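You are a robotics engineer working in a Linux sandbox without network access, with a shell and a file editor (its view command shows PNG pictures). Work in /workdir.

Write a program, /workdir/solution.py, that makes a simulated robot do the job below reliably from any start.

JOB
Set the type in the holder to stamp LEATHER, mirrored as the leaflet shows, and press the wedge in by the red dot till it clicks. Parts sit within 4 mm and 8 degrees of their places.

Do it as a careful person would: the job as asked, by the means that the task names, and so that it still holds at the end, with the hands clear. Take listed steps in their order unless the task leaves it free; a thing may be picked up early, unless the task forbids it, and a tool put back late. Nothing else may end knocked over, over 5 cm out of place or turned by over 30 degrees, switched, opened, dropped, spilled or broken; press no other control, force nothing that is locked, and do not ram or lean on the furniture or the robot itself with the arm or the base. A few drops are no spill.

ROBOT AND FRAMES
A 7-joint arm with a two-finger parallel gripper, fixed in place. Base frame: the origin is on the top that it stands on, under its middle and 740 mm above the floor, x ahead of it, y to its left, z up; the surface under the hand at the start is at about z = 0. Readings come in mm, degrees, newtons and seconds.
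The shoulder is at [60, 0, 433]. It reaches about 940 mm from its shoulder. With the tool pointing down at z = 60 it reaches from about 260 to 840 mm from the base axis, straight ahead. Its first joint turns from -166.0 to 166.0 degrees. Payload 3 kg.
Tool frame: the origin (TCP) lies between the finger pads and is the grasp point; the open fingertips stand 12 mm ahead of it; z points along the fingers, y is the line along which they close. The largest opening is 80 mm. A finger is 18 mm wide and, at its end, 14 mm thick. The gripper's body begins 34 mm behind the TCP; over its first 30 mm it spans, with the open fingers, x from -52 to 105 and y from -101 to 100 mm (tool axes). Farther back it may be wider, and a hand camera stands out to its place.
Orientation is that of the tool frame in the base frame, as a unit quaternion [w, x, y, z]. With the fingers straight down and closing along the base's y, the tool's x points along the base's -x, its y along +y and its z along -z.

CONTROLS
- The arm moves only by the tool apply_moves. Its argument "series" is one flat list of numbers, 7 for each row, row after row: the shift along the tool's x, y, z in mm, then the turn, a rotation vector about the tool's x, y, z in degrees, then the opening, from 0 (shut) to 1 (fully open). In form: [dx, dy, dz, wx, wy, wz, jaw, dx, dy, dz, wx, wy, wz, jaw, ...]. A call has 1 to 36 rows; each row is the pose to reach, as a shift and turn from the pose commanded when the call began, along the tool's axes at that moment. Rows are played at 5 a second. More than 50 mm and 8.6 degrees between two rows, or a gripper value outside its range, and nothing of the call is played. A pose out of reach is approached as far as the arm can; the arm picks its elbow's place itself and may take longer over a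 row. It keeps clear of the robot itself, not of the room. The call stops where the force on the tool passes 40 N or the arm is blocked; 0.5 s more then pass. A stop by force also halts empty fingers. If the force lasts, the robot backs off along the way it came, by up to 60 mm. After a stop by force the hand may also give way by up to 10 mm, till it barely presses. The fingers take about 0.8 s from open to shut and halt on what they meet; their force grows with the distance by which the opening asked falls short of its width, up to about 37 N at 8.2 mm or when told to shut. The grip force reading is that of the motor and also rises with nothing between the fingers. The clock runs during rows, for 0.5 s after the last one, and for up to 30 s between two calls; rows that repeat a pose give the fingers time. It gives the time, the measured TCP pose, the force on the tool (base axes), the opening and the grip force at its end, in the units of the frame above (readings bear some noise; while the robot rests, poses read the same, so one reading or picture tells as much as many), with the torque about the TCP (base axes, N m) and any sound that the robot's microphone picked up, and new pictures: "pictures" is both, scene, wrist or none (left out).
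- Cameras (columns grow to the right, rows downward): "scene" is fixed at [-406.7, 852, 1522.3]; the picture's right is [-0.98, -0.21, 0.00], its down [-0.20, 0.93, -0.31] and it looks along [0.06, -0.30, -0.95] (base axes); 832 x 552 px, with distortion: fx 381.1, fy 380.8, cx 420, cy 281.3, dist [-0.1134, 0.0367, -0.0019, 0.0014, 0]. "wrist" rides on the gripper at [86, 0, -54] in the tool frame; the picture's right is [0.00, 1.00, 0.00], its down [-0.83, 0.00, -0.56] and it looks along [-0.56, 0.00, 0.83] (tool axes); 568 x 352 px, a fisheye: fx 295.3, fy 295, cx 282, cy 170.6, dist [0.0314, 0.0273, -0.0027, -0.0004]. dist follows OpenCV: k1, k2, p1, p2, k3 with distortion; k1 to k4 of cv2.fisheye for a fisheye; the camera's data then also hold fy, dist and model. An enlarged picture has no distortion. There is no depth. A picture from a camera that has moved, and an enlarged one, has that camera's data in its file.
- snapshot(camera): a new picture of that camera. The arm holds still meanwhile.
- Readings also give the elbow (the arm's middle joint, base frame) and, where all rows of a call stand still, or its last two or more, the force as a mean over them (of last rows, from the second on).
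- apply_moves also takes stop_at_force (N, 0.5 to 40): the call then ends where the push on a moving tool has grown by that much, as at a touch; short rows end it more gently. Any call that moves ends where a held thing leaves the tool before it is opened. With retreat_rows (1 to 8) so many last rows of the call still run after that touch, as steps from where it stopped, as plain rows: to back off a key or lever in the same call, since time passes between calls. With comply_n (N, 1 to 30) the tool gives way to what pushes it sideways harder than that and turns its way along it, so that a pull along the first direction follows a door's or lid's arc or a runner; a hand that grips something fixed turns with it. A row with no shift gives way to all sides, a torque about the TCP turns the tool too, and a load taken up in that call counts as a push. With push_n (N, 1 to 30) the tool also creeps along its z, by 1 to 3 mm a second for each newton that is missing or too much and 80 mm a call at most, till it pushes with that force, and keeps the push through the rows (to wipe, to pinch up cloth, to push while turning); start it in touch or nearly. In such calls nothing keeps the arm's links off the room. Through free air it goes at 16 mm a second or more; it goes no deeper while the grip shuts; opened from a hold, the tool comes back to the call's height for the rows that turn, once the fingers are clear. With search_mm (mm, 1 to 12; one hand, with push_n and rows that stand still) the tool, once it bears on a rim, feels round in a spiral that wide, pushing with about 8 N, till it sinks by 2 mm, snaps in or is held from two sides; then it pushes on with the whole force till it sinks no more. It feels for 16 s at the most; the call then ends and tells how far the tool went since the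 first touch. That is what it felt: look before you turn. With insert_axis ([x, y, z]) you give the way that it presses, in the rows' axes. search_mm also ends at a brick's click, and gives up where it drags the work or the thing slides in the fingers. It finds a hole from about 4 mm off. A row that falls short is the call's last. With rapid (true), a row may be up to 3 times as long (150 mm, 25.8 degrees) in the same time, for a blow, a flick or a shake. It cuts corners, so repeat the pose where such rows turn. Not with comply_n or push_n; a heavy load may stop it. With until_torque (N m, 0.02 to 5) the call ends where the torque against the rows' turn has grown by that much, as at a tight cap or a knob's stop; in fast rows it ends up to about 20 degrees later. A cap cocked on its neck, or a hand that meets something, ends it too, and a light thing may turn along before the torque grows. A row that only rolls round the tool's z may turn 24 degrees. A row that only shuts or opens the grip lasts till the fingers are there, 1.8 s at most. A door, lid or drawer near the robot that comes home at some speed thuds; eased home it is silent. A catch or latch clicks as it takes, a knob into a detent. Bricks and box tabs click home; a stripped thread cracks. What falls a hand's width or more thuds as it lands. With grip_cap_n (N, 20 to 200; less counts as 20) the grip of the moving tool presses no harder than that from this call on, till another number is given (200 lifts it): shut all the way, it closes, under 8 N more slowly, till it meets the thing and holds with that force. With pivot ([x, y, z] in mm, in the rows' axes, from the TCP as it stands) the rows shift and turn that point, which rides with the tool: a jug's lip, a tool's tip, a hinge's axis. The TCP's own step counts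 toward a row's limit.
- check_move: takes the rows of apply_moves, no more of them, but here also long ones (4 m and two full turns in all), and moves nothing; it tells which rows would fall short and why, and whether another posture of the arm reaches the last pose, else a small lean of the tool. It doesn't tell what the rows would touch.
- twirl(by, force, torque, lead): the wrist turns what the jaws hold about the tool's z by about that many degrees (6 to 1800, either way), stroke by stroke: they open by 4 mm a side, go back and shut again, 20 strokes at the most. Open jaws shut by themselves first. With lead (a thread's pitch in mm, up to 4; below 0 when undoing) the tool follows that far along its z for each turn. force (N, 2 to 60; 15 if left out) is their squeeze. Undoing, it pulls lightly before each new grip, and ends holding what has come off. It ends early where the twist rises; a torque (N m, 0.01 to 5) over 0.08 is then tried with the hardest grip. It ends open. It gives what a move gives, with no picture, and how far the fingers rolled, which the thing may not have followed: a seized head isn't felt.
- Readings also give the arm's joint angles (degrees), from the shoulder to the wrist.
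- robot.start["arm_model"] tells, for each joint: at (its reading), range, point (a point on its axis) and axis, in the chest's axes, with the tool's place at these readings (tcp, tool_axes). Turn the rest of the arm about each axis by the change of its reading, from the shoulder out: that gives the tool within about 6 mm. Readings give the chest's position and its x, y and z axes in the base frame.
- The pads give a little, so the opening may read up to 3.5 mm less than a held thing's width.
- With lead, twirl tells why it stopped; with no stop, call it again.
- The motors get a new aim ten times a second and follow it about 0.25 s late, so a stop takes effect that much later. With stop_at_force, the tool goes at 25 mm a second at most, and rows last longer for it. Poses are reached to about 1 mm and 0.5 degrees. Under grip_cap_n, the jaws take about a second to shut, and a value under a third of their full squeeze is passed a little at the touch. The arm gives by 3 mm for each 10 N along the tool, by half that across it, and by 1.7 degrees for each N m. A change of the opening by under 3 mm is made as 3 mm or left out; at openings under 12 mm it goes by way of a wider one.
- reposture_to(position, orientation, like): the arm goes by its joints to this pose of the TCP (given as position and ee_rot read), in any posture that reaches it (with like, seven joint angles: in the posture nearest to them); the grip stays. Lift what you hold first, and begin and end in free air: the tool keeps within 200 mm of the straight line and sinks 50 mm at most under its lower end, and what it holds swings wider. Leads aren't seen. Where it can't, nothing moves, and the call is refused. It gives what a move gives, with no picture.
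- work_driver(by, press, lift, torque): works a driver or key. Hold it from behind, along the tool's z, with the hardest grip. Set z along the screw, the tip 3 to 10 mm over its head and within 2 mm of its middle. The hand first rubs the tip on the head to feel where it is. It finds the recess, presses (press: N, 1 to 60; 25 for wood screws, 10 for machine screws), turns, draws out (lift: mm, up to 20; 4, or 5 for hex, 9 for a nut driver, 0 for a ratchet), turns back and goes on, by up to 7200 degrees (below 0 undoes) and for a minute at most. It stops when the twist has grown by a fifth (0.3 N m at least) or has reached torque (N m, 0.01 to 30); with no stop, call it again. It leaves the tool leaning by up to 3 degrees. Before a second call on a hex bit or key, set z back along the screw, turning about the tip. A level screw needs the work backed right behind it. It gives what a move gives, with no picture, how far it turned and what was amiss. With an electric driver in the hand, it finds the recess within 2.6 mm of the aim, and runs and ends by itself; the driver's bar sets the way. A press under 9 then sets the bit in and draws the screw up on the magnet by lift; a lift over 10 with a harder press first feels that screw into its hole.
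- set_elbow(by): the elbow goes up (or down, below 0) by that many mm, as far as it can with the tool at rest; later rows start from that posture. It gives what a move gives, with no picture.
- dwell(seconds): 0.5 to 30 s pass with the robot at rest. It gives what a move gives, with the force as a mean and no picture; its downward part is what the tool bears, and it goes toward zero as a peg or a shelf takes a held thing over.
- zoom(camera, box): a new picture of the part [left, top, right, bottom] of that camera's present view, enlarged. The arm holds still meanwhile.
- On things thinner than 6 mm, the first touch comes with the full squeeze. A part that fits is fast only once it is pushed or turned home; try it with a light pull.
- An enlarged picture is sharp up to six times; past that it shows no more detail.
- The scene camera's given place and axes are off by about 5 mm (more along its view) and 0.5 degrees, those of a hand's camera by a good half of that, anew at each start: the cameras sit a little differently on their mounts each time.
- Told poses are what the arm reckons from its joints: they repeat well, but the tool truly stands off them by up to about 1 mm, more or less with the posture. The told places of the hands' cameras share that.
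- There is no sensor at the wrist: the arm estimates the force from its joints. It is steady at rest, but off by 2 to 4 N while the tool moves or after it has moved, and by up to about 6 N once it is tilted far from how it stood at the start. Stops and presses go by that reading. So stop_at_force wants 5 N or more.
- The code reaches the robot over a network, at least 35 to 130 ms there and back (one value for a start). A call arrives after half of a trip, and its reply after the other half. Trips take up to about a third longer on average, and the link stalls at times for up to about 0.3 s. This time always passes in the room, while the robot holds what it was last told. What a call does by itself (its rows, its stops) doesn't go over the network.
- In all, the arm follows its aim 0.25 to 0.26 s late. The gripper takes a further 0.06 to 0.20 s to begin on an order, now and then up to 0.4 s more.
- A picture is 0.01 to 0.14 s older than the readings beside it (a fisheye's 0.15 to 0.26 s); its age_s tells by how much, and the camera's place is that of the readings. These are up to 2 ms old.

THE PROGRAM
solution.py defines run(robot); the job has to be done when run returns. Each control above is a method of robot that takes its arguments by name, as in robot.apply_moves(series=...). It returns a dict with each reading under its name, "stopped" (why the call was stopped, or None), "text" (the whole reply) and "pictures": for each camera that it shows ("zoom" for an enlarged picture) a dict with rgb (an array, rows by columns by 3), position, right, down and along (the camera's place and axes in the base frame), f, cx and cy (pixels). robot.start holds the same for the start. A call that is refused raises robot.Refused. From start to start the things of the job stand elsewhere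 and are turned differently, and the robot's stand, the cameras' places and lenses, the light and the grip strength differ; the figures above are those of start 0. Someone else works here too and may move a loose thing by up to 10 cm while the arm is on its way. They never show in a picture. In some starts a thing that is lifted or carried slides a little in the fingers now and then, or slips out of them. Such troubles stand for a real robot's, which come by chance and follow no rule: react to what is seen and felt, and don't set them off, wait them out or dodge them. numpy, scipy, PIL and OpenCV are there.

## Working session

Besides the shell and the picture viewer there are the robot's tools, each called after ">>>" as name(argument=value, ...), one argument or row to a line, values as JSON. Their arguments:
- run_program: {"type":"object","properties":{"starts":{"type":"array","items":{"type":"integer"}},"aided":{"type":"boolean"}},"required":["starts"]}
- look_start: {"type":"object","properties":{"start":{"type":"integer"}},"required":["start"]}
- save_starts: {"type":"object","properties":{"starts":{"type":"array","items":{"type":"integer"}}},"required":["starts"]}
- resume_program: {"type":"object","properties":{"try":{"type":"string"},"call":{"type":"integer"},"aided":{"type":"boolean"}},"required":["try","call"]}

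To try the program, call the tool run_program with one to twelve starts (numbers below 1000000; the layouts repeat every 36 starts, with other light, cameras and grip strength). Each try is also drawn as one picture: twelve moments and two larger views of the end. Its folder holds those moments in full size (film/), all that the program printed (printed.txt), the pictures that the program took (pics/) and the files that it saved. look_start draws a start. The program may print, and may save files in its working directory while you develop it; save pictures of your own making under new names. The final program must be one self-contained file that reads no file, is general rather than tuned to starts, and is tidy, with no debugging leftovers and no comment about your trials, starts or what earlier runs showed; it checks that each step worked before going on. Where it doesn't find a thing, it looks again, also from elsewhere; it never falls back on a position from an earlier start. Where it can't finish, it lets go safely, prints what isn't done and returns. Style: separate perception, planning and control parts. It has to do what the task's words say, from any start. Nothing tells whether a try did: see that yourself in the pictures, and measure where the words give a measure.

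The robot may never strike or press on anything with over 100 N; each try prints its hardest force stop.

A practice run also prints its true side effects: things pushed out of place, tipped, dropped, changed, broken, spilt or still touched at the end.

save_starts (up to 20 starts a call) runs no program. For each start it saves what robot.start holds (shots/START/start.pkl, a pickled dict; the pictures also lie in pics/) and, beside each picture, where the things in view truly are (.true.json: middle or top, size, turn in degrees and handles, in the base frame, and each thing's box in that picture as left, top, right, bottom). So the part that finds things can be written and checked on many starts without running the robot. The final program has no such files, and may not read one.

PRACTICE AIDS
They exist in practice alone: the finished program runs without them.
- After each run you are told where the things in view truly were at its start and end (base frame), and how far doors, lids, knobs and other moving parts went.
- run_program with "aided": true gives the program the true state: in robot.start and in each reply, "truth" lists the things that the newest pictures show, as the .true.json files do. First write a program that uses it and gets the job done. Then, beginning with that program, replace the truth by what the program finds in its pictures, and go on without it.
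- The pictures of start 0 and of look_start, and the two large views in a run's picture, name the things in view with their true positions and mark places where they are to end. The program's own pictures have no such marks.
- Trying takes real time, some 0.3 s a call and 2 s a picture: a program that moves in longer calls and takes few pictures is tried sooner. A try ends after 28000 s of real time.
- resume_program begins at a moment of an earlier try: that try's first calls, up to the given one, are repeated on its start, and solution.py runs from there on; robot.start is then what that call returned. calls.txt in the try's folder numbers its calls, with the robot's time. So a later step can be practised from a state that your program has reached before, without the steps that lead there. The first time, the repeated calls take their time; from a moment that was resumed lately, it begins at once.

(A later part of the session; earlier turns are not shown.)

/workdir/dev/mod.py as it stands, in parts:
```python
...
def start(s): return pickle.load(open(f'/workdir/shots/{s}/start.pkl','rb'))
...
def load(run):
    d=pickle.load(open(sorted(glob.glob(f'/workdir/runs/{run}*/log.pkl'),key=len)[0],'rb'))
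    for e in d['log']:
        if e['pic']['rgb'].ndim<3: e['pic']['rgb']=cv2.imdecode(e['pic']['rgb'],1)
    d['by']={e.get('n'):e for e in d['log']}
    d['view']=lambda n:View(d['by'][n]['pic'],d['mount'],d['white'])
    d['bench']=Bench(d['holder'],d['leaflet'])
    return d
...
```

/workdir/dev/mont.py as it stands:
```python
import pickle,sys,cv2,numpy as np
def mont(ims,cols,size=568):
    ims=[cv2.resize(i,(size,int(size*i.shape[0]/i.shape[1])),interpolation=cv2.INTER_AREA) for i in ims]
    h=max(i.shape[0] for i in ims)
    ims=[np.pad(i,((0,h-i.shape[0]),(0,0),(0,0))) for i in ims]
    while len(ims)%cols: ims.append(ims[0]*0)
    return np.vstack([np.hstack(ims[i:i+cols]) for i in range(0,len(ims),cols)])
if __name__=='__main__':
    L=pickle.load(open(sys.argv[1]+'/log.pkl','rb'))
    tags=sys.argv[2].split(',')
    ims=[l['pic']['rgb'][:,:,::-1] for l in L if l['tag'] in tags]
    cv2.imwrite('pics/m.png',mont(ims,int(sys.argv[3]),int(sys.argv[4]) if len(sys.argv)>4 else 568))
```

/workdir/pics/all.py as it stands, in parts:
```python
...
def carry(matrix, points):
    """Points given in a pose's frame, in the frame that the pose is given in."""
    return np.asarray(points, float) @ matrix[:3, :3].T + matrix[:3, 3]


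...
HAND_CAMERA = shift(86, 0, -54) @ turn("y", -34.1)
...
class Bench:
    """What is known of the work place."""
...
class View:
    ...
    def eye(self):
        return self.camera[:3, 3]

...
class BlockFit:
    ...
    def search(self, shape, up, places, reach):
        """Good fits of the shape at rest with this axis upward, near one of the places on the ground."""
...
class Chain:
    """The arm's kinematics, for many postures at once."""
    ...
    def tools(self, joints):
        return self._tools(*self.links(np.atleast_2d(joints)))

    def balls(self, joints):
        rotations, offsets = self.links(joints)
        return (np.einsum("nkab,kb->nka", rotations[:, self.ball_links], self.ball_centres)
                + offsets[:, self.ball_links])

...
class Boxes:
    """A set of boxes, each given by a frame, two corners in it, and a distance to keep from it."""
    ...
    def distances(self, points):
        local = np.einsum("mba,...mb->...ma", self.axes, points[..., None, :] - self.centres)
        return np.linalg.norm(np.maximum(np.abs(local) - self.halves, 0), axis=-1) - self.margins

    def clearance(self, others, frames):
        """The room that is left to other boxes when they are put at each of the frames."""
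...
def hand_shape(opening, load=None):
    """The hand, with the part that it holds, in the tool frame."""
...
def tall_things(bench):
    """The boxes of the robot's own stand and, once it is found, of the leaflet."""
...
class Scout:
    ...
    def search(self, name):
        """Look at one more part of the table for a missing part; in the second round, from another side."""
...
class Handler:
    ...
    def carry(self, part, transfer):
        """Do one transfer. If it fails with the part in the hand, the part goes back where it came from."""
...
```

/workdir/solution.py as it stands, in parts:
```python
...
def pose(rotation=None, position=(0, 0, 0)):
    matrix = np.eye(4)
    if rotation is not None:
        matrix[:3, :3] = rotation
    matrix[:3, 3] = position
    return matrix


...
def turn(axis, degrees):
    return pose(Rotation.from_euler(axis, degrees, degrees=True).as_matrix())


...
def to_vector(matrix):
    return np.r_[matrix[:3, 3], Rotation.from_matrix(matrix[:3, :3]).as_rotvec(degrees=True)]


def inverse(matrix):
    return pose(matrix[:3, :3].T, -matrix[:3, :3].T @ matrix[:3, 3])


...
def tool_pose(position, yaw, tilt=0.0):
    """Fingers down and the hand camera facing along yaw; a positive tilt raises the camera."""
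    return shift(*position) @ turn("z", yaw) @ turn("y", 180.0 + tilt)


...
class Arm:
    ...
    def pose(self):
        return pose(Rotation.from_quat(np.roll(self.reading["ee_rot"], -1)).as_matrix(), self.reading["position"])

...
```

```bash
cd /workdir; ls runs/022_start0/film; cat runs/008_start1/printed.txt | cut -c1-260 | head -40; tail -30 runs/008_start1/solution.py
```

```text
00_0s.png
01_7s.png
02_14s.png
03_29s.png
04_34s.png
05_40s.png
06_46s.png
07_55s.png
08_61s.png
09_74s.png
10_80s.png
11_82s.png
STOP t: 10.5
position: [400.4, -330.2, 12.7]
ee_rot: [0.0, 0.382, 0.924, -0.001]
ft_force: [0.9, -0.8, -0.5]
moment: [-0.18, -0.04, 0.02]
gripper_width: 28.1
grip_force: 0.1
joint angles: [-42.6, 45.0, -0.6, 131.6, 5.0, 3.4, -3.1]
elbow: [266.9, -191.0, 597.9]
joints allow a turn about the tool's z of: [170.0, -260.0]
chest position: [-0.1, -0.1, 433.0]
chest axes: [[1.0, 0.0, 0.0], [0.0, 1.0, 0.0], [0.0, 0.0, 1.0]]
stopped in row 32: the force on the tool changed by as much as was asked; the commanded pose now lies on the row's line, as far along as the tool got
0 ([400.4, -330.2, 12.7], [0.9, -0.8, -0.5], 28.1, 0.1, "stopped in row 32: the force on the tool changed by as much as was asked; the commanded pose now lies on the row's line, as far along as the tool got") [-0.18, -0.04, 0.02] [-42.6, 45.0, -0.6, 131.6, 5.0
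STOP t: 20.4
position: [399.5, -330.0, 14.7]
ee_rot: [0.174, 0.378, 0.906, -0.072]
ft_force: [1.3, 0.2, -1.4]
moment: [-0.32, -0.09, -0.17]
gripper_width: 28.1
grip_force: 0.1
joint angles: [-45.9, 51.2, 2.4, 138.4, 3.9, -31.4, -3.2]
elbow: [270.1, -211.3, 567.2]
joints allow a turn about the tool's z of: [140.0, -230.0]
chest position: [-0.1, -0.1, 433.0]
chest axes: [[1.0, 0.0, 0.0], [0.0, 1.0, 0.0], [0.0, 0.0, 1.0]]
stopped in row 30: the force on the tool changed by as much as was asked; the commanded pose now lies on the row's line, as far along as the tool got
-22 ([399.5, -330.0, 14.7], [1.3, 0.2, -1.4], 28.1, 0.1, "stopped in row 30: the force on the tool changed by as much as was asked; the commanded pose now lies on the row's line, as far along as the tool got") [-0.32, -0.09, -0.17] [-45.9, 51.2, 2.4, 138.4, 3.
-30 ([400.5, -330.2, 135.9], [0.9, -2.1, -1.1], 28.1, 0.1, None) [-0.31, -0.09, -0.11] [-45.1, 31.3, 1.6, 151.9, 2.4, -32.9, -1.4]
-40 ([402.2, -332.0, 235.1], [1.1, -2.6, -1.8], 28.1, 0.0, None) [-0.38, -0.09, 0.05] [-41.1, 14.8, -3.1, 159.7, -0.5, -32.9, 1.7]
45 ([402.2, -331.9, 235.3], [-0.1, -2.6, -2.1], 28.1, 0.1, None) [-0.28, -0.19, -0.01] [49.7, -37.0, -105.9, 146.3, -142.2, 26.4, -69.9]
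55 ([402.5, -331.3, 235.5], [-0.1, -3.8, -3.0], 28.1, 0.0, None) [-0.43, -0.22, 0.22] [46.9, -41.7, -104.1, 149.9, -159.2, 35.6, -58.8]
65 ([404.3, -333.1, 279.6], [-0.1, -4.3, -3.3], 28.1, 0.0, None) [-0.67, -0.45, 0.27] [32.6, -72.0, -100.4, 156.2, -163.9, 47.8, -85.6]
75 ([407.1, -334.2, 362.1], [0.5, -4.3, -3.7], 28.1, 0.0, None) [-0.63, -0.34, 0.15] [27.0, -75.7, -90.4, 159.1, -163.7, 48.2, -87.1]
{'stopped': None, 'text': "would fall short: row 1 (row 1: the arm would meet the robot's body; short by 43.0 mm and 2.0 degrees; no clear posture reaches the last pose from here; it does with the tool turned by [-7.0, 13.0, 1.0] degrees about the base axes)",
{'stopped': None, 'text': 'every row is in reach', 'every row is in reach': '', 'truth': [{'name': 'letter l type', 'centre': [371.0, 31.0, 12.0], 'size': [12.0, 18.0, 23.0], 'yaw': 150.0, 'tilt': 0, 'foot_top_z': [0.0, 23.0]}, {'name': 'letter e type', 'centr
{'stopped': None, 'text': 'every row is in reach', 'every row is in reach': '', 'truth': [{'name': 'letter l type', 'centre': [371.0, 31.0, 12.0], 'size': [12.0, 18.0, 23.0], 'yaw': 150.0, 'tilt': 0, 'foot_top_z': [0.0, 23.0]}, {'name': 'letter e type', 'centr
{'stopped': None, 'text': 'would fall short: row 1 (row 1: joint 1 at its end (1 is at the shoulder); short by 64.0 mm and 0.0 degrees; no clear posture reaches the last pose from here; it does with the tool turned by [0.0, -30.0, -1.0] degrees about the base 
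{'stopped': None, 'text': 'every row is in reach', 'every row is in reach': '', 'truth': [{'name': 'letter l type', 'centre': [371.0, 31.0, 12.0], 'size': [12.0, 18.0, 23.0], 'yaw': 150.0, 'tilt': 0, 'foot_top_z': [0.0, 23.0]}, {'name': 'letter e type', 'centr
{'stopped': None, 'text': 'every row is in reach', 'every row is in reach': '', 'truth': [{'name': 'letter l type', 'centre': [371.0, 31.0, 12.0], 'size': [12.0, 18.0, 23.0], 'yaw': 150.0, 'tilt': 0, 'foot_top_z': [0.0, 23.0]}, {'name': 'letter e type', 'centr
        u,v=project(c,P)[0]; H,W=c['rgb'].shape[:2]
        u=np.clip(u,half,W-half); v=np.clip(v,half,H-half)
        r=s.r.zoom(camera=cam,box=[int(u-half),int(v-half),int(u+half),int(v+half)])
        z=r['pictures']['zoom']; s.log.append(dict(tag=tag,pic=z,pos=s.last['position'],rot=s.last['ee_rot'],j=s.last['joint angles'],w=s.last['gripper_width']))
        return z
    def look(s,P,yaw,tilt,dist):
        R=down(yaw,tilt); return np.array(P)-R@(CAM+ALONG*dist),R
    def save(s): pickle.dump(s.log,open('log.pkl','wb'))
def backproject(pic,uv,z):
    uv=np.atleast_2d(uv).astype(float)
    d=(uv[:,:1]-pic['cx'])/pic['f']*pic['right']+(uv[:,1:]-pic['cy'])/pic.get('fy',pic['f'])*pic['down']+pic['along']
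    return pic['position']+d*((z-pic['position'][2])/d[:,2:])
def brief(r): return (r['position'],r['ft_force'],r['gripper_width'],r['grip_force'],r['stopped'])
def run(robot):
    a=Arm(robot)
    a.go([400,-330,120],down(-45),jaw=0.35)
    for tilt in (0,-22,-30,-40,45,55,65,75):
        yaw=-45 if tilt<=0 else 135
        if tilt==45: a.go([400,-330,150],down(45))
        a.go([400,-330,150],down(yaw,tilt))
        a.go([400,-330,70],down(yaw,tilt))
        r=a.go([400,-330,5],down(yaw,tilt),step=2,stop_at_force=5)
        print(tilt,brief(r),r['moment'],r['joint angles'])
        a.zoom([400,-330,60],60,'grip',cam='scene')
        a.go([400,-330,100],down(yaw,tilt))
    a.go([400,-330,150],down(45)); a.go([400,-200,150],down(0))
    for p,yaw,tilt in (([191,57,22],-19,0),([191,57,22],-19,30),([158,144,22],13,40),([890,-60,22],0,0),([890,-60,22],0,-25),([400,0,22],-150,0)):
        R=down(yaw,tilt); d=a.R.T@(np.array(p)-a.p); w=Rot.from_matrix(a.R.T@R).as_rotvec(degrees=True)
        r=robot.check_move(series=[float(x) for x in [*d,*w,0.4]]); print(r)
    a.save()
```

View /workdir/runs/022_start0/film.png

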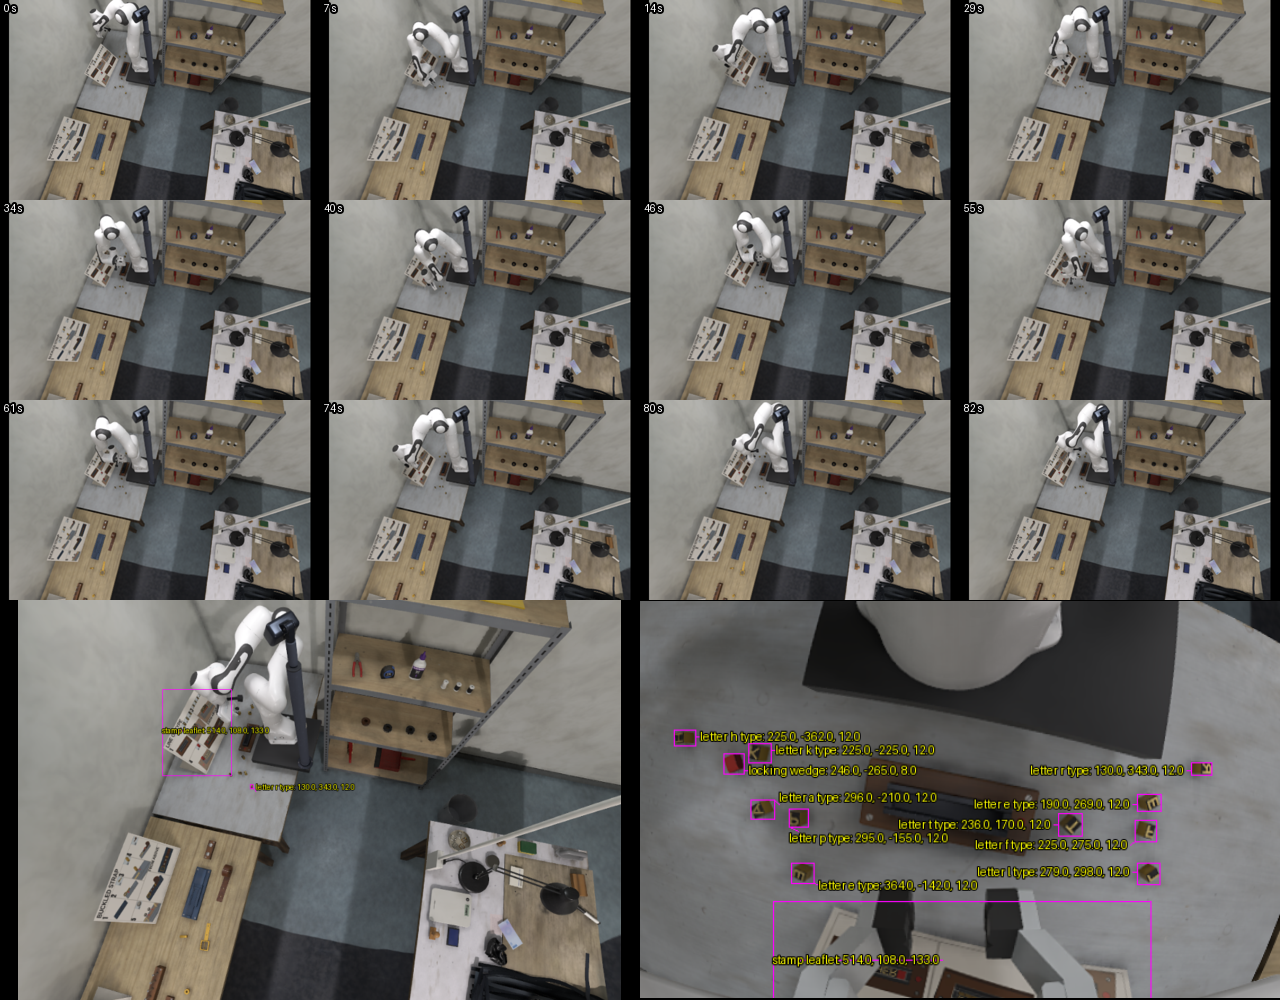

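```bash
cd /workdir; cat > dev/x2.py <<'E'

import pickle,time,re
def run(robot):
    rng=np.random.default_rng(1); r=robot.start; out=[]; t0=time.time()
    P=pose(Rotation.from_quat(np.roll(r['ee_rot'],-1)).as_matrix(),r['position'])
    for k in range(500):
        az=rng.uniform(-110,110) if k%3 else rng.uniform(-30,30); z=rng.choice([16,22,50,50,70,90,90,130,170,220]); 
        yaw=rng.uniform(-160,160)+az; tilt=rng.choice([0,0,0,0,-15,15,30]); roll=rng.choice([0,0,0,5,-5,10,-10,15,-15])
        if k%3==0: yaw=rng.choice([-90,90]); tilt=0
        d=np.array([np.cos(np.radians(az)),np.sin(np.radians(az)),0]); c=np.array([60,0,z])
        T=lambda rr,dz=0:tool_pose(c+d*rr+(0,0,dz),yaw,tilt)@turn('x',roll)
        poses=[tool_pose((400,0,300),0),tool_pose(c*(1,1,0)+d*400+(0,0,250),az),tool_pose(c*(1,1,0)+d*400+(0,0,200),az+(yaw-az)/2),T(400)]+[T(rr) for rr in np.arange(32)*-6+326]
        rows=[float(v) for Q in poses for v in (*to_vector(inverse(P)@Q),0.3)]
        try: txt=robot.check_move(series=rows)['text']
        except robot.Refused as e: txt='REFUSED '+str(e)
        out.append((np.array(poses),txt,(az,z,yaw,tilt,roll)))
        if k<6: print(out[-1][2],txt[:700])
        if time.time()-t0>1200: break
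    print(len(out),time.time()-t0)
    pickle.dump(out,open('probe.pkl','wb'))
E
cat src/*.py dev/x2.py > solution.py
```

```text
(no output)
```

>>> run_program(
  starts=[0],
)

```text
start 0: the program ran to its end; ended at 48 s after 500 calls; force stops 0; side effects: none; picture: runs/023_start0/film.png
truly, at the start (base frame, mm): letter l type middle [279.0, 298.0, 12.0], turned 44.0 degrees; letter e type middle [190.0, 269.0, 12.0], turned -145.0 degrees; letter a type middle [296.0, -210.0, 12.0], turned -144.0 degrees; letter t type middle [236.0, 170.0, 12.0], turned -124.0 degrees; letter h type middle [225.0, -362.0, 12.0], turned -167.0 degrees; letter e type middle [364.0, -142.0, 12.0], turned 171.0 degrees; letter r type middle [130.0, 343.0, 12.0], turned 13.0 degrees; locking wedge middle [246.0, -265.0, 8.0], turned 30.0 degrees; letter p type middle [295.0, -155.0, 12.0], turned -85.0 degrees; stamp leaflet middle [481.0, 102.0, 133.0], turned -95.0 degrees; letter k type middle [225.0, -225.0, 12.0], turned -96.0 degrees
truly, at the end (base frame, mm): letter l type middle [279.0, 298.0, 12.0], turned 44.0 degrees; letter e type middle [190.0, 269.0, 12.0], turned -145.0 degrees; letter a type middle [296.0, -210.0, 12.0], turned -144.0 degrees; letter t type middle [236.0, 170.0, 12.0], turned -124.0 degrees; letter h type middle [225.0, -362.0, 12.0], turned -167.0 degrees; letter e type middle [364.0, -142.0, 12.0], turned 171.0 degrees; letter r type middle [130.0, 343.0, 12.0], turned 13.0 degrees; locking wedge middle [246.0, -265.0, 8.0], turned 30.0 degrees; letter p type middle [295.0, -155.0, 12.0], turned -85.0 degrees; stamp leaflet middle [481.0, 102.0, 133.0], turned -95.0 degrees; letter k type middle [225.0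, -225.0, 12.0], turned -96.0 degrees
(0.7092974820154012, np.int64(130), np.int64(90), 0, np.int64(15)) would fall short: row 23, 24, 25, 26, 27, 28, 29, 30, 31, 32, 33, 34, 35, 36 (row 23: the arm would meet the robot's body; short by 5.0 mm and 0.0 degrees; no clear posture reaches the last pose from here)
(-41.3970805576932, np.int64(170), 63.467749464848154, np.int64(0), np.int64(0)) would fall short: row 19, 20, 21, 22, 23, 24, 25, 26, 27, 28, 29, 30, 31, 32, 33, 34, 35, 36 (row 19: joint 4 at its end (1 is at the shoulder); short by 3.0 mm and 0.0 degrees; no clear posture reaches the last pose from here)
(10.910611288073085, np.int64(70), -140.27047247414504, np.int64(30), np.int64(-10)) would fall short: row 13, 14, 15, 16, 17, 18, 19, 20, 21, 22, 23, 24, 25, 26, 27, 28, 29, 30, 31, 32, 33, 34, 35, 36 (row 13: joint 5 at its end (1 is at the shoulder); short by 8.0 mm and 0.0 degrees; no clear posture reaches the last pose from here)
(2.2885987931566945, np.int64(170), np.int64(-90), 0, np.int64(0)) would fall short: row 19, 20, 21, 22, 23, 24, 25, 26, 27, 28, 29, 30, 31, 32, 33, 34, 35, 36 (row 19: joint 4 at its end (1 is at the shoulder); short by 3.0 mm and 0.0 degrees; no clear posture reaches the last pose from here)
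(-10.230464314256665, np.int64(220), -41.2343086511753, np.int64(0), np.int64(-15)) would fall short: row 14, 15, 16, 17, 18, 19, 20, 21, 22, 23, 24, 25, 26, 27, 28, 29, 30, 31, 32, 33, 34, 35, 36 (row 14: joint 4 at its end (1 is at the shoulder); short by 7.0 mm and 0.0 degrees; no clear posture reaches the last pose from here; it does with the tool turned by [-23.0, 20.0, 0.0] degrees about the base axes)
(-52.291065102793105, np.int64(50), 27.825630138823705, np.int64(0), np.int64(0)) would fall short: row 20, 21, 22, 23, 24, 25, 26, 27, 28, 29, 30, 31, 32, 33, 34, 35, 36 (row 20: the arm would meet the robot's body; short by 6.0 mm and 0.0 degrees; no clear posture reaches the last pose from here)
500 863.184366941452
```

```bash
cd /workdir; cat > dev/t11.py <<'E'
from mod import *
import re
out=pickle.load(open('/workdir/runs/023_start0/probe.pkl','rb'))
B=Boxes(tall_things(Bench())); rows=[]
from collections import Counter
C=Counter()
for poses,txt,par in out:
    m=re.search(r'\(row (\d+): ([^;]*); short by ([\d.]+) mm and ([\d.]+)',txt)
    if not m: C[txt[:30]]+=1; continue
    k=int(m[1])-1; C[m[2][:28]]+=1
    if 'body' in m[2] and k>4:
        rows.append((poses[k-1],poses[k],float(m[3]),float(m[4]),par,326-6*(k-4)))
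print(C)
pickle.dump(rows,open('/workdir/dev/body.pkl','wb'))
if __name__=='__main__':
  for a,b,s,d,par,r in sorted(rows,key=lambda x:(x[4][1],x[4][0])):
    print(np.round(par).astype(int),r,s,d,'room ok/no',B.clearance(hand_shape(24),np.array([a,b])).round())
E
python3 dev/t11.py | awk 'NR%2==1' | head -130
```

```text
Counter({'the arm would meet the robot': 376, 'joint 4 at its end (1 is at ': 69, 'joint 2, 4 at its end (1 is ': 27, 'joint 4, 6 at its end (1 is ': 14, 'joint 7 at its end (1 is at ': 5, 'joint 5 at its end (1 is at ': 3, 'joint 6 at its end (1 is at ': 2, 'joint 6, 7 at its end (1 is ': 1, 'joint 4, 7 at its end (1 is ': 1, 'joint 1, 4 at its end (1 is ': 1, 'every row is in reach': 1})
[-77  16  49   0  15] 218 4.0 0.0 room ok/no [-17. -23.]
[-74  16  -4   0   5] 248 3.0 0.0 room ok/no [ 3. -3.]
[-64  16  94   0 -10] 200 4.0 0.0 room ok/no [ 2. -4.]
[ -35   16 -152    0    0] 182 3.0 0.0 room ok/no [-2. -2.]
[-24  16  90   0  -5] 200 3.0 0.0 room ok/no [ 0. -2.]
[-17  16 -80   0   0] 194 4.0 0.0 room ok/no [-2. -2.]
[-12  16 -53  30  -5] 164 4.0 0.0 room ok/no [-11. -17.]
[-9 16 90  0 15] 212 6.0 0.0 room ok/no [ 0. -2.]
[  2  16 -90   0   0] 182 6.0 0.0 room ok/no [-2. -2.]
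[ 3 16 90  0  0] 188 7.0 0.0 room ok/no [ 2. -2.]
[ 5 16 90  0  0] 188 7.0 0.0 room ok/no [ 1. -2.]
[ 13  16 -47   0  15] 164 6.0 0.0 room ok/no [-12. -18.]
[22 16 90  0 10] 218 6.0 0.0 room ok/no [ 0. -2.]
[25 16 90  0 10] 224 5.0 0.0 room ok/no [ 1. -2.]
[ 50  16  -5   0 -10] 296 6.0 0.0 room ok/no [-2. -7.]
[ 71  16 -14   0  15] 314 5.0 0.0 room ok/no [-1. -7.]
[ -92   22 -119    0    0] 224 7.0 0.0 room ok/no [-3. -9.]
[-88  22 -43   0  10] 218 5.0 0.0 room ok/no [-14. -20.]
[-80  22  29   0 -15] 206 8.0 0.0 room ok/no [-15. -21.]
[-50  22  86 -15   0] 182 3.0 0.0 room ok/no [-13. -18.]
[ -29   22 -124    0    5] 194 8.0 0.0 room ok/no [-15. -20.]
[-21  22 -90   0   0] 194 7.0 0.0 room ok/no [-2. -2.]
[-20  22 -13 -15   5] 212 4.0 0.0 room ok/no [ -6. -12.]
[-16  22 -90   0  -5] 194 6.0 0.0 room ok/no [-2. -2.]
[-13  22  90   0 -15] 170 8.0 0.0 room ok/no [-2. -2.]
[-11  22 -90   0 -15] 200 8.0 0.0 room ok/no [ -4. -10.]
[ -2  22 -90   0 -10] 194 8.0 0.0 room ok/no [-2. -2.]
[ -1  22 -90   0 -10] 194 8.0 0.0 room ok/no [-2. -2.]
[ 1 22 90  0  5] 200 3.0 0.0 room ok/no [7. 1.]
[  7  22 120  30 -10] 188 6.0 0.0 room ok/no [-12. -18.]
[ 11  22 -90   0   0] 188 5.0 0.0 room ok/no [-2. -2.]
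[16 22 90  0  0] 194 4.0 0.0 room ok/no [ 0. -2.]
[ 19  22 -90   0  -5] 200 4.0 0.0 room ok/no [-2. -2.]
[25 22 90  0 10] 224 4.0 0.0 room ok/no [ 1. -2.]
[28 22 90  0 10] 230 4.0 0.0 room ok/no [ 1. -2.]
[ 50  22 142   0   5] 248 6.0 0.0 room ok/no [-19. -23.]
[ 53  22 -28  15  10] 230 7.0 0.0 room ok/no [ -7. -11.]
[56 22  2 15 15] 260 5.0 0.0 room ok/no [-1. -6.]
[82 22 58  0  0] 314 5.0 0.0 room ok/no [ 1. -5.]
[-86  50 -24   0 -15] 188 6.0 0.0 room ok/no [-2. -3.]
[-84  50 -76  30  15] 146 8.0 0.0 room ok/no [-18. -24.]
[ -68   50 -110   30    0] 164 8.0 0.0 room ok/no [-14. -17.]
[-64  50 -88   0 -10] 248 5.0 0.0 room ok/no [-0. -5.]
[-60  50  27 -15 -10] 230 8.0 0.0 room ok/no [-4. -6.]
[-58  50 -71   0 -15] 254 4.0 0.0 room ok/no [ 2. -3.]
[-52  50  28   0   0] 236 6.0 0.0 room ok/no [-2. -2.]
[-47  50  30  30  15] 206 9.0 0.0 room ok/no [-21. -25.]
[-45  50  59   0  10] 254 6.0 0.0 room ok/no [-3. -9.]
[-35  50  84   0   5] 230 7.0 0.0 room ok/no [-4. -9.]
[ -33   50 -117    0  -15] 230 5.0 0.0 room ok/no [-12. -17.]
[ -28   50 -146   15   -5] 200 8.0 0.0 room ok/no [ -7. -12.]
[-25  50  90   0  -5] 194 9.0 0.0 room ok/no [-2. -2.]
[-24  50 -90   0   5] 194 7.0 0.0 room ok/no [-2. -2.]
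[-18  50 -90   0 -15] 206 9.0 0.0 room ok/no [ -5. -11.]
[-15  50  90   0 -10] 176 4.0 0.0 room ok/no [-2. -2.]
[-14  50  90   0   0] 188 7.0 0.0 room ok/no [-2. -2.]
[-13  50  30   0 -15] 170 5.0 0.0 room ok/no [-2. -4.]
[ -9  50  90   0 -10] 176 7.0 0.0 room ok/no [-2. -2.]
[ -9  50 -90   0  15] 170 7.0 0.0 room ok/no [6. 4.]
[ -7  50  34   0 -10] 164 6.0 0.0 room ok/no [-2. -4.]
[ 0 50 90  0 10] 212 6.0 0.0 room ok/no [15.  9.]
[ 5 50 90  0  5] 206 7.0 0.0 room ok/no [14.  8.]
[ 7 50 41  0  0] 164 6.0 0.0 room ok/no [-4. -4.]
[  9  50 -90   0   0] 188 7.0 0.0 room ok/no [-0. -2.]
[ 13  50 -90   0  15] 176 3.0 0.0 room ok/no [7. 5.]
[  16   50 -131  -15    0] 164 8.0 0.0 room ok/no [-16. -18.]
[18 50 90  0  0] 194 5.0 0.0 room ok/no [-2. -2.]
[ 19  50  90   0 -15] 170 8.0 0.0 room ok/no [ 3. -2.]
[21 50 82 30  5] 200 5.0 0.0 room ok/no [ -4. -10.]
[ 29  50 -90   0   0] 212 3.0 0.0 room ok/no [-1. -2.]
[ 33  50  53 -15 -10] 206 5.0 0.0 room ok/no [-13. -14.]
[41 50 76 30  0] 236 5.0 0.0 room ok/no [ -8. -13.]
[ 47  50 -44  30   0] 212 8.0 0.0 room ok/no [-16. -19.]
[ 49  50 105 -15   0] 278 5.0 0.0 room ok/no [ -9. -13.]
[56 50 75  0  5] 260 5.0 0.0 room ok/no [-12. -18.]
[ 58  50 -18   0   0] 254 3.0 0.0 room ok/no [-2. -2.]
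[ 61  50 -10  30 -15] 230 5.0 0.0 room ok/no [-19. -21.]
[ 72  50 109   0  -5] 272 5.0 0.0 room ok/no [-12. -14.]
[ 77  50 145   0   0] 308 8.0 0.0 room ok/no [-2. -2.]
[-87  70 -44  15   5] 200 5.0 0.0 room ok/no [-5. -7.]
[-85  70  55   0   0] 170 7.0 0.0 room ok/no [2. 2.]
[ -77   70 -234    0   10] 170 8.0 0.0 room ok/no [7. 5.]
[-49  70 100   0   5] 176 8.0 0.0 room ok/no [-7. -7.]
[ -46   70 -156    0   -5] 200 6.0 0.0 room ok/no [-7. -7.]
[-31  70 106   0 -10] 164 7.0 0.0 room ok/no [11.  9.]
[-27  70 -28 -15   0] 212 8.0 0.0 room ok/no [-3. -7.]
[-18  70  87  15  10] 212 8.0 0.0 room ok/no [9. 3.]
[ -1  70 -90   0 -15] 212 7.0 0.0 room ok/no [12.  6.]
[  3  70 -45 -15 -10] 206 6.0 0.0 room ok/no [ -7. -13.]
[  6  70 -90   0 -15] 212 7.0 0.0 room ok/no [11.  5.]
[  9  70  17  15 -10] 182 5.0 0.0 room ok/no [25. 22.]
[ 12  70  33 -15   0] 188 8.0 0.0 room ok/no [-3. -8.]
[ 17  70 166   0  -5] 146 5.0 0.0 room ok/no [11.  9.]
[ 19  70 -90   0 -10] 206 7.0 0.0 room ok/no [ 2. -2.]
[ 22  70 -90   0  10] 182 6.0 0.0 room ok/no [7. 1.]
[ 25  70 -90   0   5] 188 4.0 0.0 room ok/no [ 4. -1.]
[ 29  70 112   0   5] 212 4.0 0.0 room ok/no [-7. -7.]
[ 52  70 112  30  10] 308 3.0 0.0 room ok/no [-0. -5.]
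[ 72  70 -46  30  15] 284 8.0 0.0 room ok/no [-6. -7.]
[-85  90  67   0  15] 176 7.0 0.0 room ok/no [-5. -5.]
[-77  90 -19  15 -10] 188 4.0 0.0 room ok/no [23. 15.]
[-77  90   5  15  10] 200 5.0 0.0 room ok/no [-5. -5.]
[-69  90  27  15   5] 200 8.0 0.0 room ok/no [4. 4.]
[-65  90 -65  30   0] 146 4.0 0.0 room ok/no [-17. -22.]
[ -56   90 -148   15   15] 206 6.0 0.0 room ok/no [19. 13.]
[-47  90  31   0  -5] 182 8.0 0.0 room ok/no [10.  6.]
[-37  90 123 -15 -15] 170 4.0 0.0 room ok/no [18. 15.]
[-35  90 101   0  15] 212 8.0 0.0 room ok/no [-5. -5.]
[-29  90 116  15   0] 164 4.0 0.0 room ok/no [ -7. -12.]
[-26  90 -64 -15  -5] 182 7.0 0.0 room ok/no [-11. -16.]
[-23  90 106   0   0] 158 8.0 0.0 room ok/no [ -8. -12.]
[-22  90 -90   0   0] 188 4.0 0.0 room ok/no [ 5. -1.]
[-18  90 -80 -15  -5] 206 3.0 0.0 room ok/no [ 3. -2.]
[-16  90 -90   0   0] 194 4.0 0.0 room ok/no [17. 11.]
[-15  90  90   0   5] 194 8.0 0.0 room ok/no [9. 3.]
[-15  90 -90   0   5] 188 6.0 0.0 room ok/no [16. 10.]
[-13  90 -15  30 -15] 152 5.0 0.0 room ok/no [15. 12.]
[-12  90 -90   0  -5] 200 4.0 0.0 room ok/no [13. 11.]
[-10  90 -90   0 -15] 212 6.0 0.0 room ok/no [9. 3.]
[ -8  90  16 -15  15] 200 7.0 0.0 room ok/no [-2. -8.]
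[  -6   90 -164    0   15] 140 4.0 0.0 room ok/no [18. 12.]
[-4 90 90  0 10] 212 8.0 0.0 room ok/no [22. 16.]
[ -1  90  26 -15   5] 194 5.0 0.0 room ok/no [ 3. -3.]
[   9   90 -105    0    5] 188 6.0 0.0 room ok/no [15.  9.]
[ 12  90 103 -15  10] 212 6.0 0.0 room ok/no [19. 14.]
[14 90 90  0 15] 218 7.0 0.0 room ok/no [12.  6.]
[16 90 50 15 15] 182 6.0 0.0 room ok/no [-1. -3.]
[ 20  90  90   0 -15] 182 5.0 0.0 room ok/no [14.  8.]
[ 22  90 -90   0  -5] 200 6.0 0.0 room ok/no [7. 1.]
```

```bash
cd /workdir; cat > dev/t12.py <<'E'
from mod import *
rows=pickle.load(open('/workdir/dev/body.pkl','rb'))
P=[];PAR=[]
for a,b,s,d,par,r in rows:
    if d>0.5: continue
    u=(a-b)[:3,3]/6; T=b.copy(); T[:3,3]+=u*min(s,9)*0.9; P.append(T); PAR.append((*par,r+min(s,9)*.9))
P=np.array(P); PAR=np.array(PAR,float); print(len(P))
def boxpts(T,lo,hi,st=6):
    lo,hi=np.minimum(lo,hi),np.maximum(lo,hi)
    ax=[np.linspace(l,h,int((h-l)/st)+2) for l,h in zip(lo,hi)]
    g=np.stack(np.meshgrid(*ax,indexing='ij'),-1).reshape(-1,3)
    return carry(T,g[((g==lo)|(g==hi)).any(1)])
I=np.eye(4)
parts={'body':boxpts(I,np.array((-32,-101,-100)),np.array((32,101,-34))),'top':boxpts(I,np.array((-36,-98,-145)),np.array((52,98,-100))),
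 'lump':boxpts(I,np.array((-52,-25,-90)),np.array((-32,25,-44))),'cam':boxpts(HAND_CAMERA,np.array((-10,-15,-26)),np.array((10,15,0))),'brk':boxpts(I,np.array((30,-8,-122)),np.array((100,8,-70)))}
def sdbox(p,lo,hi):
    q=np.abs(p-(np.add(lo,hi))/2)-np.subtract(hi,lo)/2
    return np.linalg.norm(np.maximum(q,0),axis=-1)+np.minimum(q.max(-1),0)
if __name__=='__main__':
  for T,par in sorted(zip(P,PAR),key=lambda x:(x[1][1],x[1][0])):
    res=[]
    for n,pts in parts.items():
        w=carry(T,pts); d1=sdbox(w,(-195,-129,70),(149,214,100)); k=d1.argmin()
        rr=np.where(w[:,2]>100,np.hypot(w[:,0]-60,w[:,1]),999); j=rr.argmin()
        res+=[(d1[k],n+'-stand',pts[k],w[k]),(rr[j]-74,n+'-col',pts[j],w[j])]
    res.sort(key=lambda x:x[0])
    print(par.round().astype(int),' | '.join('%s %.0f %s %s'%(r[1],r[0],r[2].round().astype(int),r[3].round().astype(int)) for r in res[:2]))
E
python3 dev/t12.py > pics/t12.txt; awk 'NR%4==1' pics/t12.txt | sed 's/  */ /g' | cut -c1-150
```

```text
342
[-74 16 -4 0 5 251] body-stand 2 [ 32 101 -89] [ 103 -131 96] | top-stand 8 [ 52 98 -100] [ 83 -132 107]
[ -35 16 -152 0 0 185] body-stand -13 [ -32 -101 -67] [136 -31 83] | lump-stand 5 [-52 -25 -78] [ 154 -108 94]
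[-17 16 -80 0 0 198] body-stand -5 [ 32 -101 -78] [144 -43 94] | top-col 13 [ 52 -98 -145] [144 -23 161]
[ -9 16 90 0 15 217] top-stand 2 [ 17 98 -111] [151 -49 98] | body-stand 3 [ -15 101 -100] [152 -18 86]
[ 3 16 90 0 0 194] body-stand 4 [-32 101 -84] [153 41 100] | top-stand 18 [ 34 98 -100] [156 -26 116]
[ 13 16 -47 0 15 169] body-stand -9 [ 32 -101 -40] [140 1 80] | cam-stand 5 [109 -15 -70] [154 119 87]
[ 25 16 90 0 10 228] body-stand 1 [ -32 101 -100] [150 128 97] | top-stand 4 [ -36 98 -100] [153 132 97]
[ 71 16 -14 0 15 318] body-stand -1 [ -3 -101 -34] [148 213 75] | top-stand 43 [ -7 -98 -100] [156 232 138]
[-88 22 -43 0 10 222] body-stand -12 [ 32 101 -84] [ 123 -117 87] | cam-stand -1 [109 15 -70] [ 7 -128 88]
[-50 22 86 -15 0 185] body-stand -10 [-32 101 -56] [ 79 -119 84] | lump-stand 5 [-32 25 -73] [ 154 -128 101]
[-21 22 -90 0 0 200] body-stand -2 [ -32 -101 -72] [ 147 -102 94] | top-col 17 [ 52 -98 -145] [150 -18 167]
[-16 22 -90 0 -5 199] body-stand -5 [ -32 -101 -78] [144 -86 91] | top-col 8 [ 52 -98 -145] [142 -2 158]
[-11 22 -90 0 -15 207] body-stand -8 [ -15 -101 -94] [141 -56 87] | top-stand -6 [ -36 -98 -100] [143 -77 93]
[ -1 22 -90 0 -10 201] body-stand -3 [ -32 -101 -89] [146 -36 92] | top-stand 3 [ 23 -98 -100] [147 19 103]
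[ 7 22 120 30 -10 193] body-stand -9 [-32 101 -78] [140 46 88] | top-stand 2 [ -36 86 -100] [149 66 102]
[ 16 22 90 0 0 198] body-stand -0 [-32 101 -72] [149 87 94] | body-col 18 [ 32 101 -100] [149 23 122]
[ 25 22 90 0 10 228] body-stand 2 [-26 101 -94] [151 122 98] | top-stand 5 [ 23 98 -100] [153 73 103]
[ 50 22 142 0 5 253] body-stand -15 [-32 101 -72] [133 129 85] | top-stand 13 [ -36 98 -100] [130 132 113]
[ 56 22 2 15 15 264] cam-stand 0 [ 94 -15 -48] [132 214 95] | brk-stand 16 [ 77 -8 -70] [153 227 109]
[-86 50 -24 0 -15 193] body-stand 1 [ 26 71 -34] [ 72 -127 101] | cam-stand 25 [ 94 15 -48] [ -13 -154 101]
[ -68 50 -110 30 0 171] body-stand -7 [ 26 -101 -34] [ 32 -118 93] | cam-stand 39 [ 94 -15 -48] [131 -99 139]
[-60 50 27 -15 -10 237] body-stand 0 [ -3 101 -34] [ 127 -126 100] | top-stand 63 [ 29 98 -100] [ 92 -161 154]
[-52 50 28 0 0 241] body-stand -12 [ 32 101 -34] [ 132 -117 84] | top-stand 50 [ 17 98 -100] [ 147 -112 150]
[-45 50 59 0 10 259] body-stand -1 [ 3 101 -67] [ 148 -128 98] | top-stand 31 [ -1 98 -100] [ 147 -123 131]
[ -33 50 -117 0 -15 234] body-stand -9 [ -32 -101 -67] [ 140 -103 89] | top-stand 21 [ -36 -98 -100] [ 134 -104 121]
[-25 50 90 0 -5 202] body-stand -4 [ -3 101 -34] [145 -84 93] | body-col 28 [-32 101 -45] [146 -54 104]
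[-18 50 -90 0 -15 214] body-stand -2 [ -15 -101 -72] [147 -82 94] | top-col -1 [ 52 -98 -145] [131 -15 165]
[-14 50 90 0 0 194] body-stand -2 [-32 101 -45] [147 -16 95] | body-col 15 [-32 101 -84] [147 -16 134]
[ -9 50 90 0 -10 182] body-stand 1 [ 20 101 -34] [146 -50 101] | body-col 12 [-32 101 -34] [146 3 101]
[ -7 50 34 0 -10 169] cam-stand 0 [ 94 10 -48] [149 -72 99] | body-stand 1 [ 32 101 -34] [149 39 101]
[ 5 50 90 0 5 212] body-stand 17 [ -3 101 -62] [165 22 102] | top-col 27 [ 17 98 -145] [161 2 186]
[ 9 50 -90 0 0 194] body-stand 2 [ -32 -101 -45] [151 -2 95] | body-col 17 [ -32 -101 -100] [151 -2 150]
[ 16 50 -131 -15 0 171] body-stand -10 [ -26 -101 -34] [138 101 90] | lump-stand 32 [-52 -25 -44] [180 34 106]
[ 19 50 90 0 -15 177] body-stand 6 [ -3 89 -34] [150 62 106] | body-col 9 [ 32 101 -34] [138 27 109]
[ 29 50 -90 0 0 215] body-stand -1 [ -32 -101 -45] [148 71 95] | top-col 38 [ -36 -98 -145] [151 67 195]
[ 41 50 76 30 0 240] body-stand -6 [ 26 101 -34] [143 177 93] | top-stand 41 [ -1 98 -100] [160 231 136]
[ 49 50 105 -15 0 282] body-stand -6 [-26 101 -34] [143 204 90] | top-stand 39 [ 52 98 -100] [169 115 133]
[ 58 50 -18 0 0 257] body-stand -14 [ 32 -101 -34] [134 132 84] | cam-stand 16 [ 82 -15 -57] [114 229 107]
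[ 72 50 109 0 -5 276] body-stand -8 [ 32 89 -34] [ 77 204 92] | cam-stand 17 [ 86 15 -54] [166 178 105]
[-87 70 -44 15 5 204] body-stand -2 [ 15 101 -34] [ 138 -124 98] | cam-stand 40 [ 94 15 -48] [ 28 -135 140]
[ -77 70 -234 0 10 177] body-stand 10 [-32 -30 -34] [ 99 -133 109] | lump-stand 15 [-52 -3 -44] [ 64 -134 114]
[ -46 70 -156 0 -5 205] body-stand -5 [ -32 -101 -34] [131 -66 95] | top-col 16 [ -36 -98 -145] [125 -62 206]
[-27 70 -28 -15 0 219] cam-stand 0 [100 -15 -57] [149 -62 99] | brk-stand 12 [100 -8 -70] [150 -54 112]
[ -1 70 -90 0 -15 218] top-col 12 [ 5 -98 -145] [146 1 185] | body-stand 16 [ -15 -101 -62] [165 -18 103]
[ 6 70 -90 0 -15 218] top-col 11 [ -24 -98 -145] [145 -1 185] | body-stand 15 [ -15 -101 -62] [164 9 103]
[ 12 70 33 -15 0 195] cam-stand 0 [100 15 -57] [149 -7 99] | cam-col 6 [109 15 -70] [139 -13 109]
[ 19 70 -90 0 -10 212] body-stand 4 [ 15 -101 -50] [153 83 102] | top-col 12 [ -36 -98 -145] [139 33 196]
[ 25 70 -90 0 5 192] body-stand 12 [ 32 -89 -34] [148 113 112] | body-col 16 [ -32 -101 -34] [136 49 113]
[ 52 70 112 30 10 311] body-stand 0 [ 3 101 -45] [148 214 95] | top-stand 48 [ -1 98 -100] [131 240 140]
[-85 90 67 0 15 182] body-stand -3 [-32 101 -34] [ -9 -111 97] | lump-stand 26 [-52 25 -44] [ 64 -120 126]
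[-77 90 5 15 10 204] body-stand -3 [-32 101 -34] [132 -91 97] | top-col 8 [ 52 98 -145] [ 78 -80 225]
[-65 90 -65 30 0 150] cam-col 16 [109 0 -70] [ 98 -82 205] | body-stand 23 [ 3 24 -34] [ 151 -139 121]
[-47 90 31 0 -5 189] body-col 13 [ 32 101 -34] [113 -70 133] | top-col 22 [ 40 98 -100] [110 -81 198]
[-35 90 101 0 15 219] body-stand -3 [-32 101 -34] [ 128 -116 97] | top-col 51 [ -36 98 -145] [ 102 -118 205]
[-26 90 -64 -15 -5 188] top-col -11 [ 52 -98 -145] [ 92 -54 208] | body-stand 6 [ 32 -101 -34] [119 -95 106]
[-22 90 -90 0 0 192] top-col 8 [ 52 -98 -145] [139 -20 235] | body-col 12 [ 32 -101 -100] [136 -40 190]
[-16 90 -90 0 0 198] body-col 18 [ 32 -101 -100] [149 -23 190] | top-col 18 [ 52 -98 -145] [152 -3 235]
[-15 90 -90 0 5 193] body-col 17 [ 32 -101 -34] [149 -17 133] | top-col 24 [ 46 -98 -100] [158 -3 198]
[-12 90 -90 0 -5 204] top-col 15 [ 40 -98 -145] [149 -1 226] | body-col 16 [ 32 -101 -100] [150 -10 181]
[ -8 90 16 -15 15 206] brk-col 2 [ 100 8 -122] [132 -24 176] | cam-col 10 [109 15 -70] [139 -29 123]
[ -4 90 90 0 10 219] top-col 23 [ -13 98 -145] [157 -2 216] | body-stand 25 [-26 101 -34] [173 11 106]
[ 9 90 -105 0 5 193] body-col 18 [ -32 -101 -34] [149 24 133] | top-col 24 [ -36 -98 -100] [156 18 198]
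[ 14 90 90 0 15 224] top-col 12 [ 52 98 -145] [146 0 205] | body-stand 21 [-32 101 -45] [169 84 107]
[ 20 90 90 0 -15 186] body-col 18 [ 32 101 -34] [146 33 149] | top-col 33 [ 52 98 -100] [166 13 212]
[ 23 90 -126 0 5 150] top-col 19 [ -36 -86 -100] [114 76 197] | lump-col 21 [-52 -25 -44] [151 30 136]
[ 25 90 90 0 0 194] top-col 10 [ 52 98 -145] [138 29 235] | body-col 16 [ 32 101 -100] [135 49 190]
[ 28 90 -90 0 15 182] body-col 16 [ -32 -101 -34] [132 54 149] | top-col 31 [ -36 -98 -100] [152 50 212]
[ 48 90 156 30 0 234] lump-stand 2 [-52 14 -44] [149 190 102] | body-stand 3 [-32 65 -34] [148 134 103]
[ 67 90 25 0 15 208] body-stand 14 [ 32 36 -34] [ 92 218 114] | cam-stand 33 [ 94 15 -48] [ 43 177 133]
[ 78 90 152 0 -5 276] body-stand 28 [ 32 48 -34] [125 215 128] | cam-stand 61 [ 86 15 -54] [189 220 145]
[ -84 130 -175 15 5 253] body-stand 70 [ -32 -101 -34] [ 36 -159 163] | body-col 82 [ 9 -101 -34] [ 76 -155 173]
[-41 130 -82 0 -10 180] top-col 12 [ 52 -98 -117] [ 72 -85 228] | cam-col 20 [109 -15 -70] [153 -16 196]
[-16 130 -90 0 -5 201] top-col 9 [ 52 -98 -145] [143 -3 266] | body-col 13 [ 32 -101 -100] [144 -23 221]
[ -6 130 -90 0 -10 210] top-col 14 [ 23 -98 -145] [148 2 256] | body-col 19 [ 20 -101 -100] [153 -1 211]
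[ 1 130 -90 0 -5 205] top-col 21 [ -1 -98 -145] [155 2 266] | body-col 22 [ -3 -101 -100] [156 0 221]
[ 18 130 90 0 5 206] top-col 13 [ 52 98 -145] [146 12 266] | body-col 19 [ 32 101 -100] [147 32 221]
[ 26 130 90 0 0 197] top-col 12 [ 52 98 -145] [139 34 275] | body-col 19 [ 32 101 -100] [136 54 230]
[ 67 130 -6 0 10 201] body-col 28 [ 32 -101 -34] [ 96 96 181] | top-col 40 [ 52 -98 -100] [ 78 112 245]
[-25 170 -90 0 -15 204] top-col -11 [ 52 -98 -145] [113 -35 285] | body-col 9 [ 32 -101 -100] [122 -55 240]
[ 28 170 90 0 -10 224] body-col 54 [ 32 101 -34] [164 74 221] | top-col 56 [ 52 98 -100] [178 54 285]
[ 85 170 -47 30 0 247] top-col 32 [ -36 -98 -145] [ 80 104 278] | body-col 47 [ -32 -101 -100] [ 61 121 241]
[ 12 220 72 15 -10 215] body-col 55 [ 32 101 -34] [176 57 278] | top-col 64 [ 52 98 -100] [188 50 345]
[ 28 220 90 -15 -5 266] top-col 79 [ 52 98 -100] [207 46 311] | body-col 84 [ 32 101 -100] [204 65 316]
[ 33 220 131 30 -10 225] body-col 56 [ -3 101 -34] [159 84 263] | top-col 70 [ 34 98 -100] [170 93 337]
[ 75 220 97 0 -15 246] cam-col 78 [109 15 -70] [140 130 291] | brk-col 89 [100 8 -70] [145 140 290]
```

```bash
cd /workdir; cat > dev/t13.py <<'E'
from mod import *
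import re
ch=Chain(start(0))
Q=[]
for f in glob.glob('/workdir/runs/02[01]*/log.pkl')+glob.glob('/workdir/runs/019*/log.pkl'):
    Q+=[e['j'] for e in pickle.load(open(f,'rb'))['log']]
NO=[]
for l in open('/workdir/runs/022_start0/printed.txt'):
    a=[np.array(x.split(),float) for x in re.findall(r'\[([^\],]*)\]',l)]
    if l.strip().startswith('ok'): Q.append(a[0]+a[1])
    if l.strip().startswith('NO'): NO.append(a[0])
Q=np.unique(np.round(Q,1),axis=0); print(len(Q),Q.min(0),Q.max(0))
B=Boxes([(np.eye(4), (60, 0, 100), (60, 0, 480), 74.0)])
d=B.distances(ch.balls(Q))[:,:,0]-ch.ball_radii
print(ch.ball_links); print(d.min(0).round())
h=B.clearance(hand_shape(24),ch.tools(Q)); print(np.sort(h)[:10])
for q in np.unique(NO,axis=0): print(q,(B.distances(ch.balls(q[None]))[0,:,0]-ch.ball_radii).round().astype(int),B.clearance(hand_shape(24),ch.tools(q)))
E
python3 dev/t13.py
```

```text
411 [-145.4  -53.4  -54.5   82.5 -141.1  -15.5 -202.6] [ 78.5  58.3  83.  170.2 159.8  83.8 114.9]
[2 2 3 3 4 4 4 4 4 4 4 4 5 5 5 6]
[ 89.   9. 144. 144.  85. 125.  37.  26.  30.  60.  41.  14.  73.  71.  86.  79.]
[14.34 23.29 25.   25.   25.   25.   25.   25.   25.   25.  ]
[-26.   23.   36.6 164.7 110.4 -13.  -10.5] [ 93  14 156 152 126 156 193 197 201 110 142 174  88  97  95  87] [18.2]
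[  5.3  26.4   7.3 160.7 119.5  -1.8 -17.1] [ 95  15 157 156 143 169 204 210 216 119 150 181  88  97 100  87] [18.56]
[ 30.9  38.  -47.5 170.  -71.7 -26.8 -33.8] [101  21 158 165 118 154  24  39  58  64  29  -5  88  96  71  87] [17.71]
[ 32.7  36.4 -45.9 169.8 -68.8 -24.8 -33.9] [100  20 158 164 118 153  27  42  60  65  31  -4  94 102  75  94] [25.]
[ 36.4  33.2 -42.6 169.4 -62.9 -20.9 -34. ] [ 98  19 156 162 118 153  33  48  64  68  35   2 108 113  84 109] [25.]
[ 38.8  13.5  -3.3 165.9 129.2   3.3 -13.5] [ 90  11 150 150 118 149 181 181 182 111 139 168  73  71  86  80] [25.]
[ 39.7  14.7  -3.5 166.2 132.4   1.2 -14. ] [ 91  11 151 151 118 149 177 178 179 106 134 162  63  63  80  69] [12.44]
[ 59.8 -58.7 -60.9 169.9 -37.1  87.8  36. ] [115  36 170 159  97 140  43  39  51  96  75  59 142 173 121 122] [25.]
```

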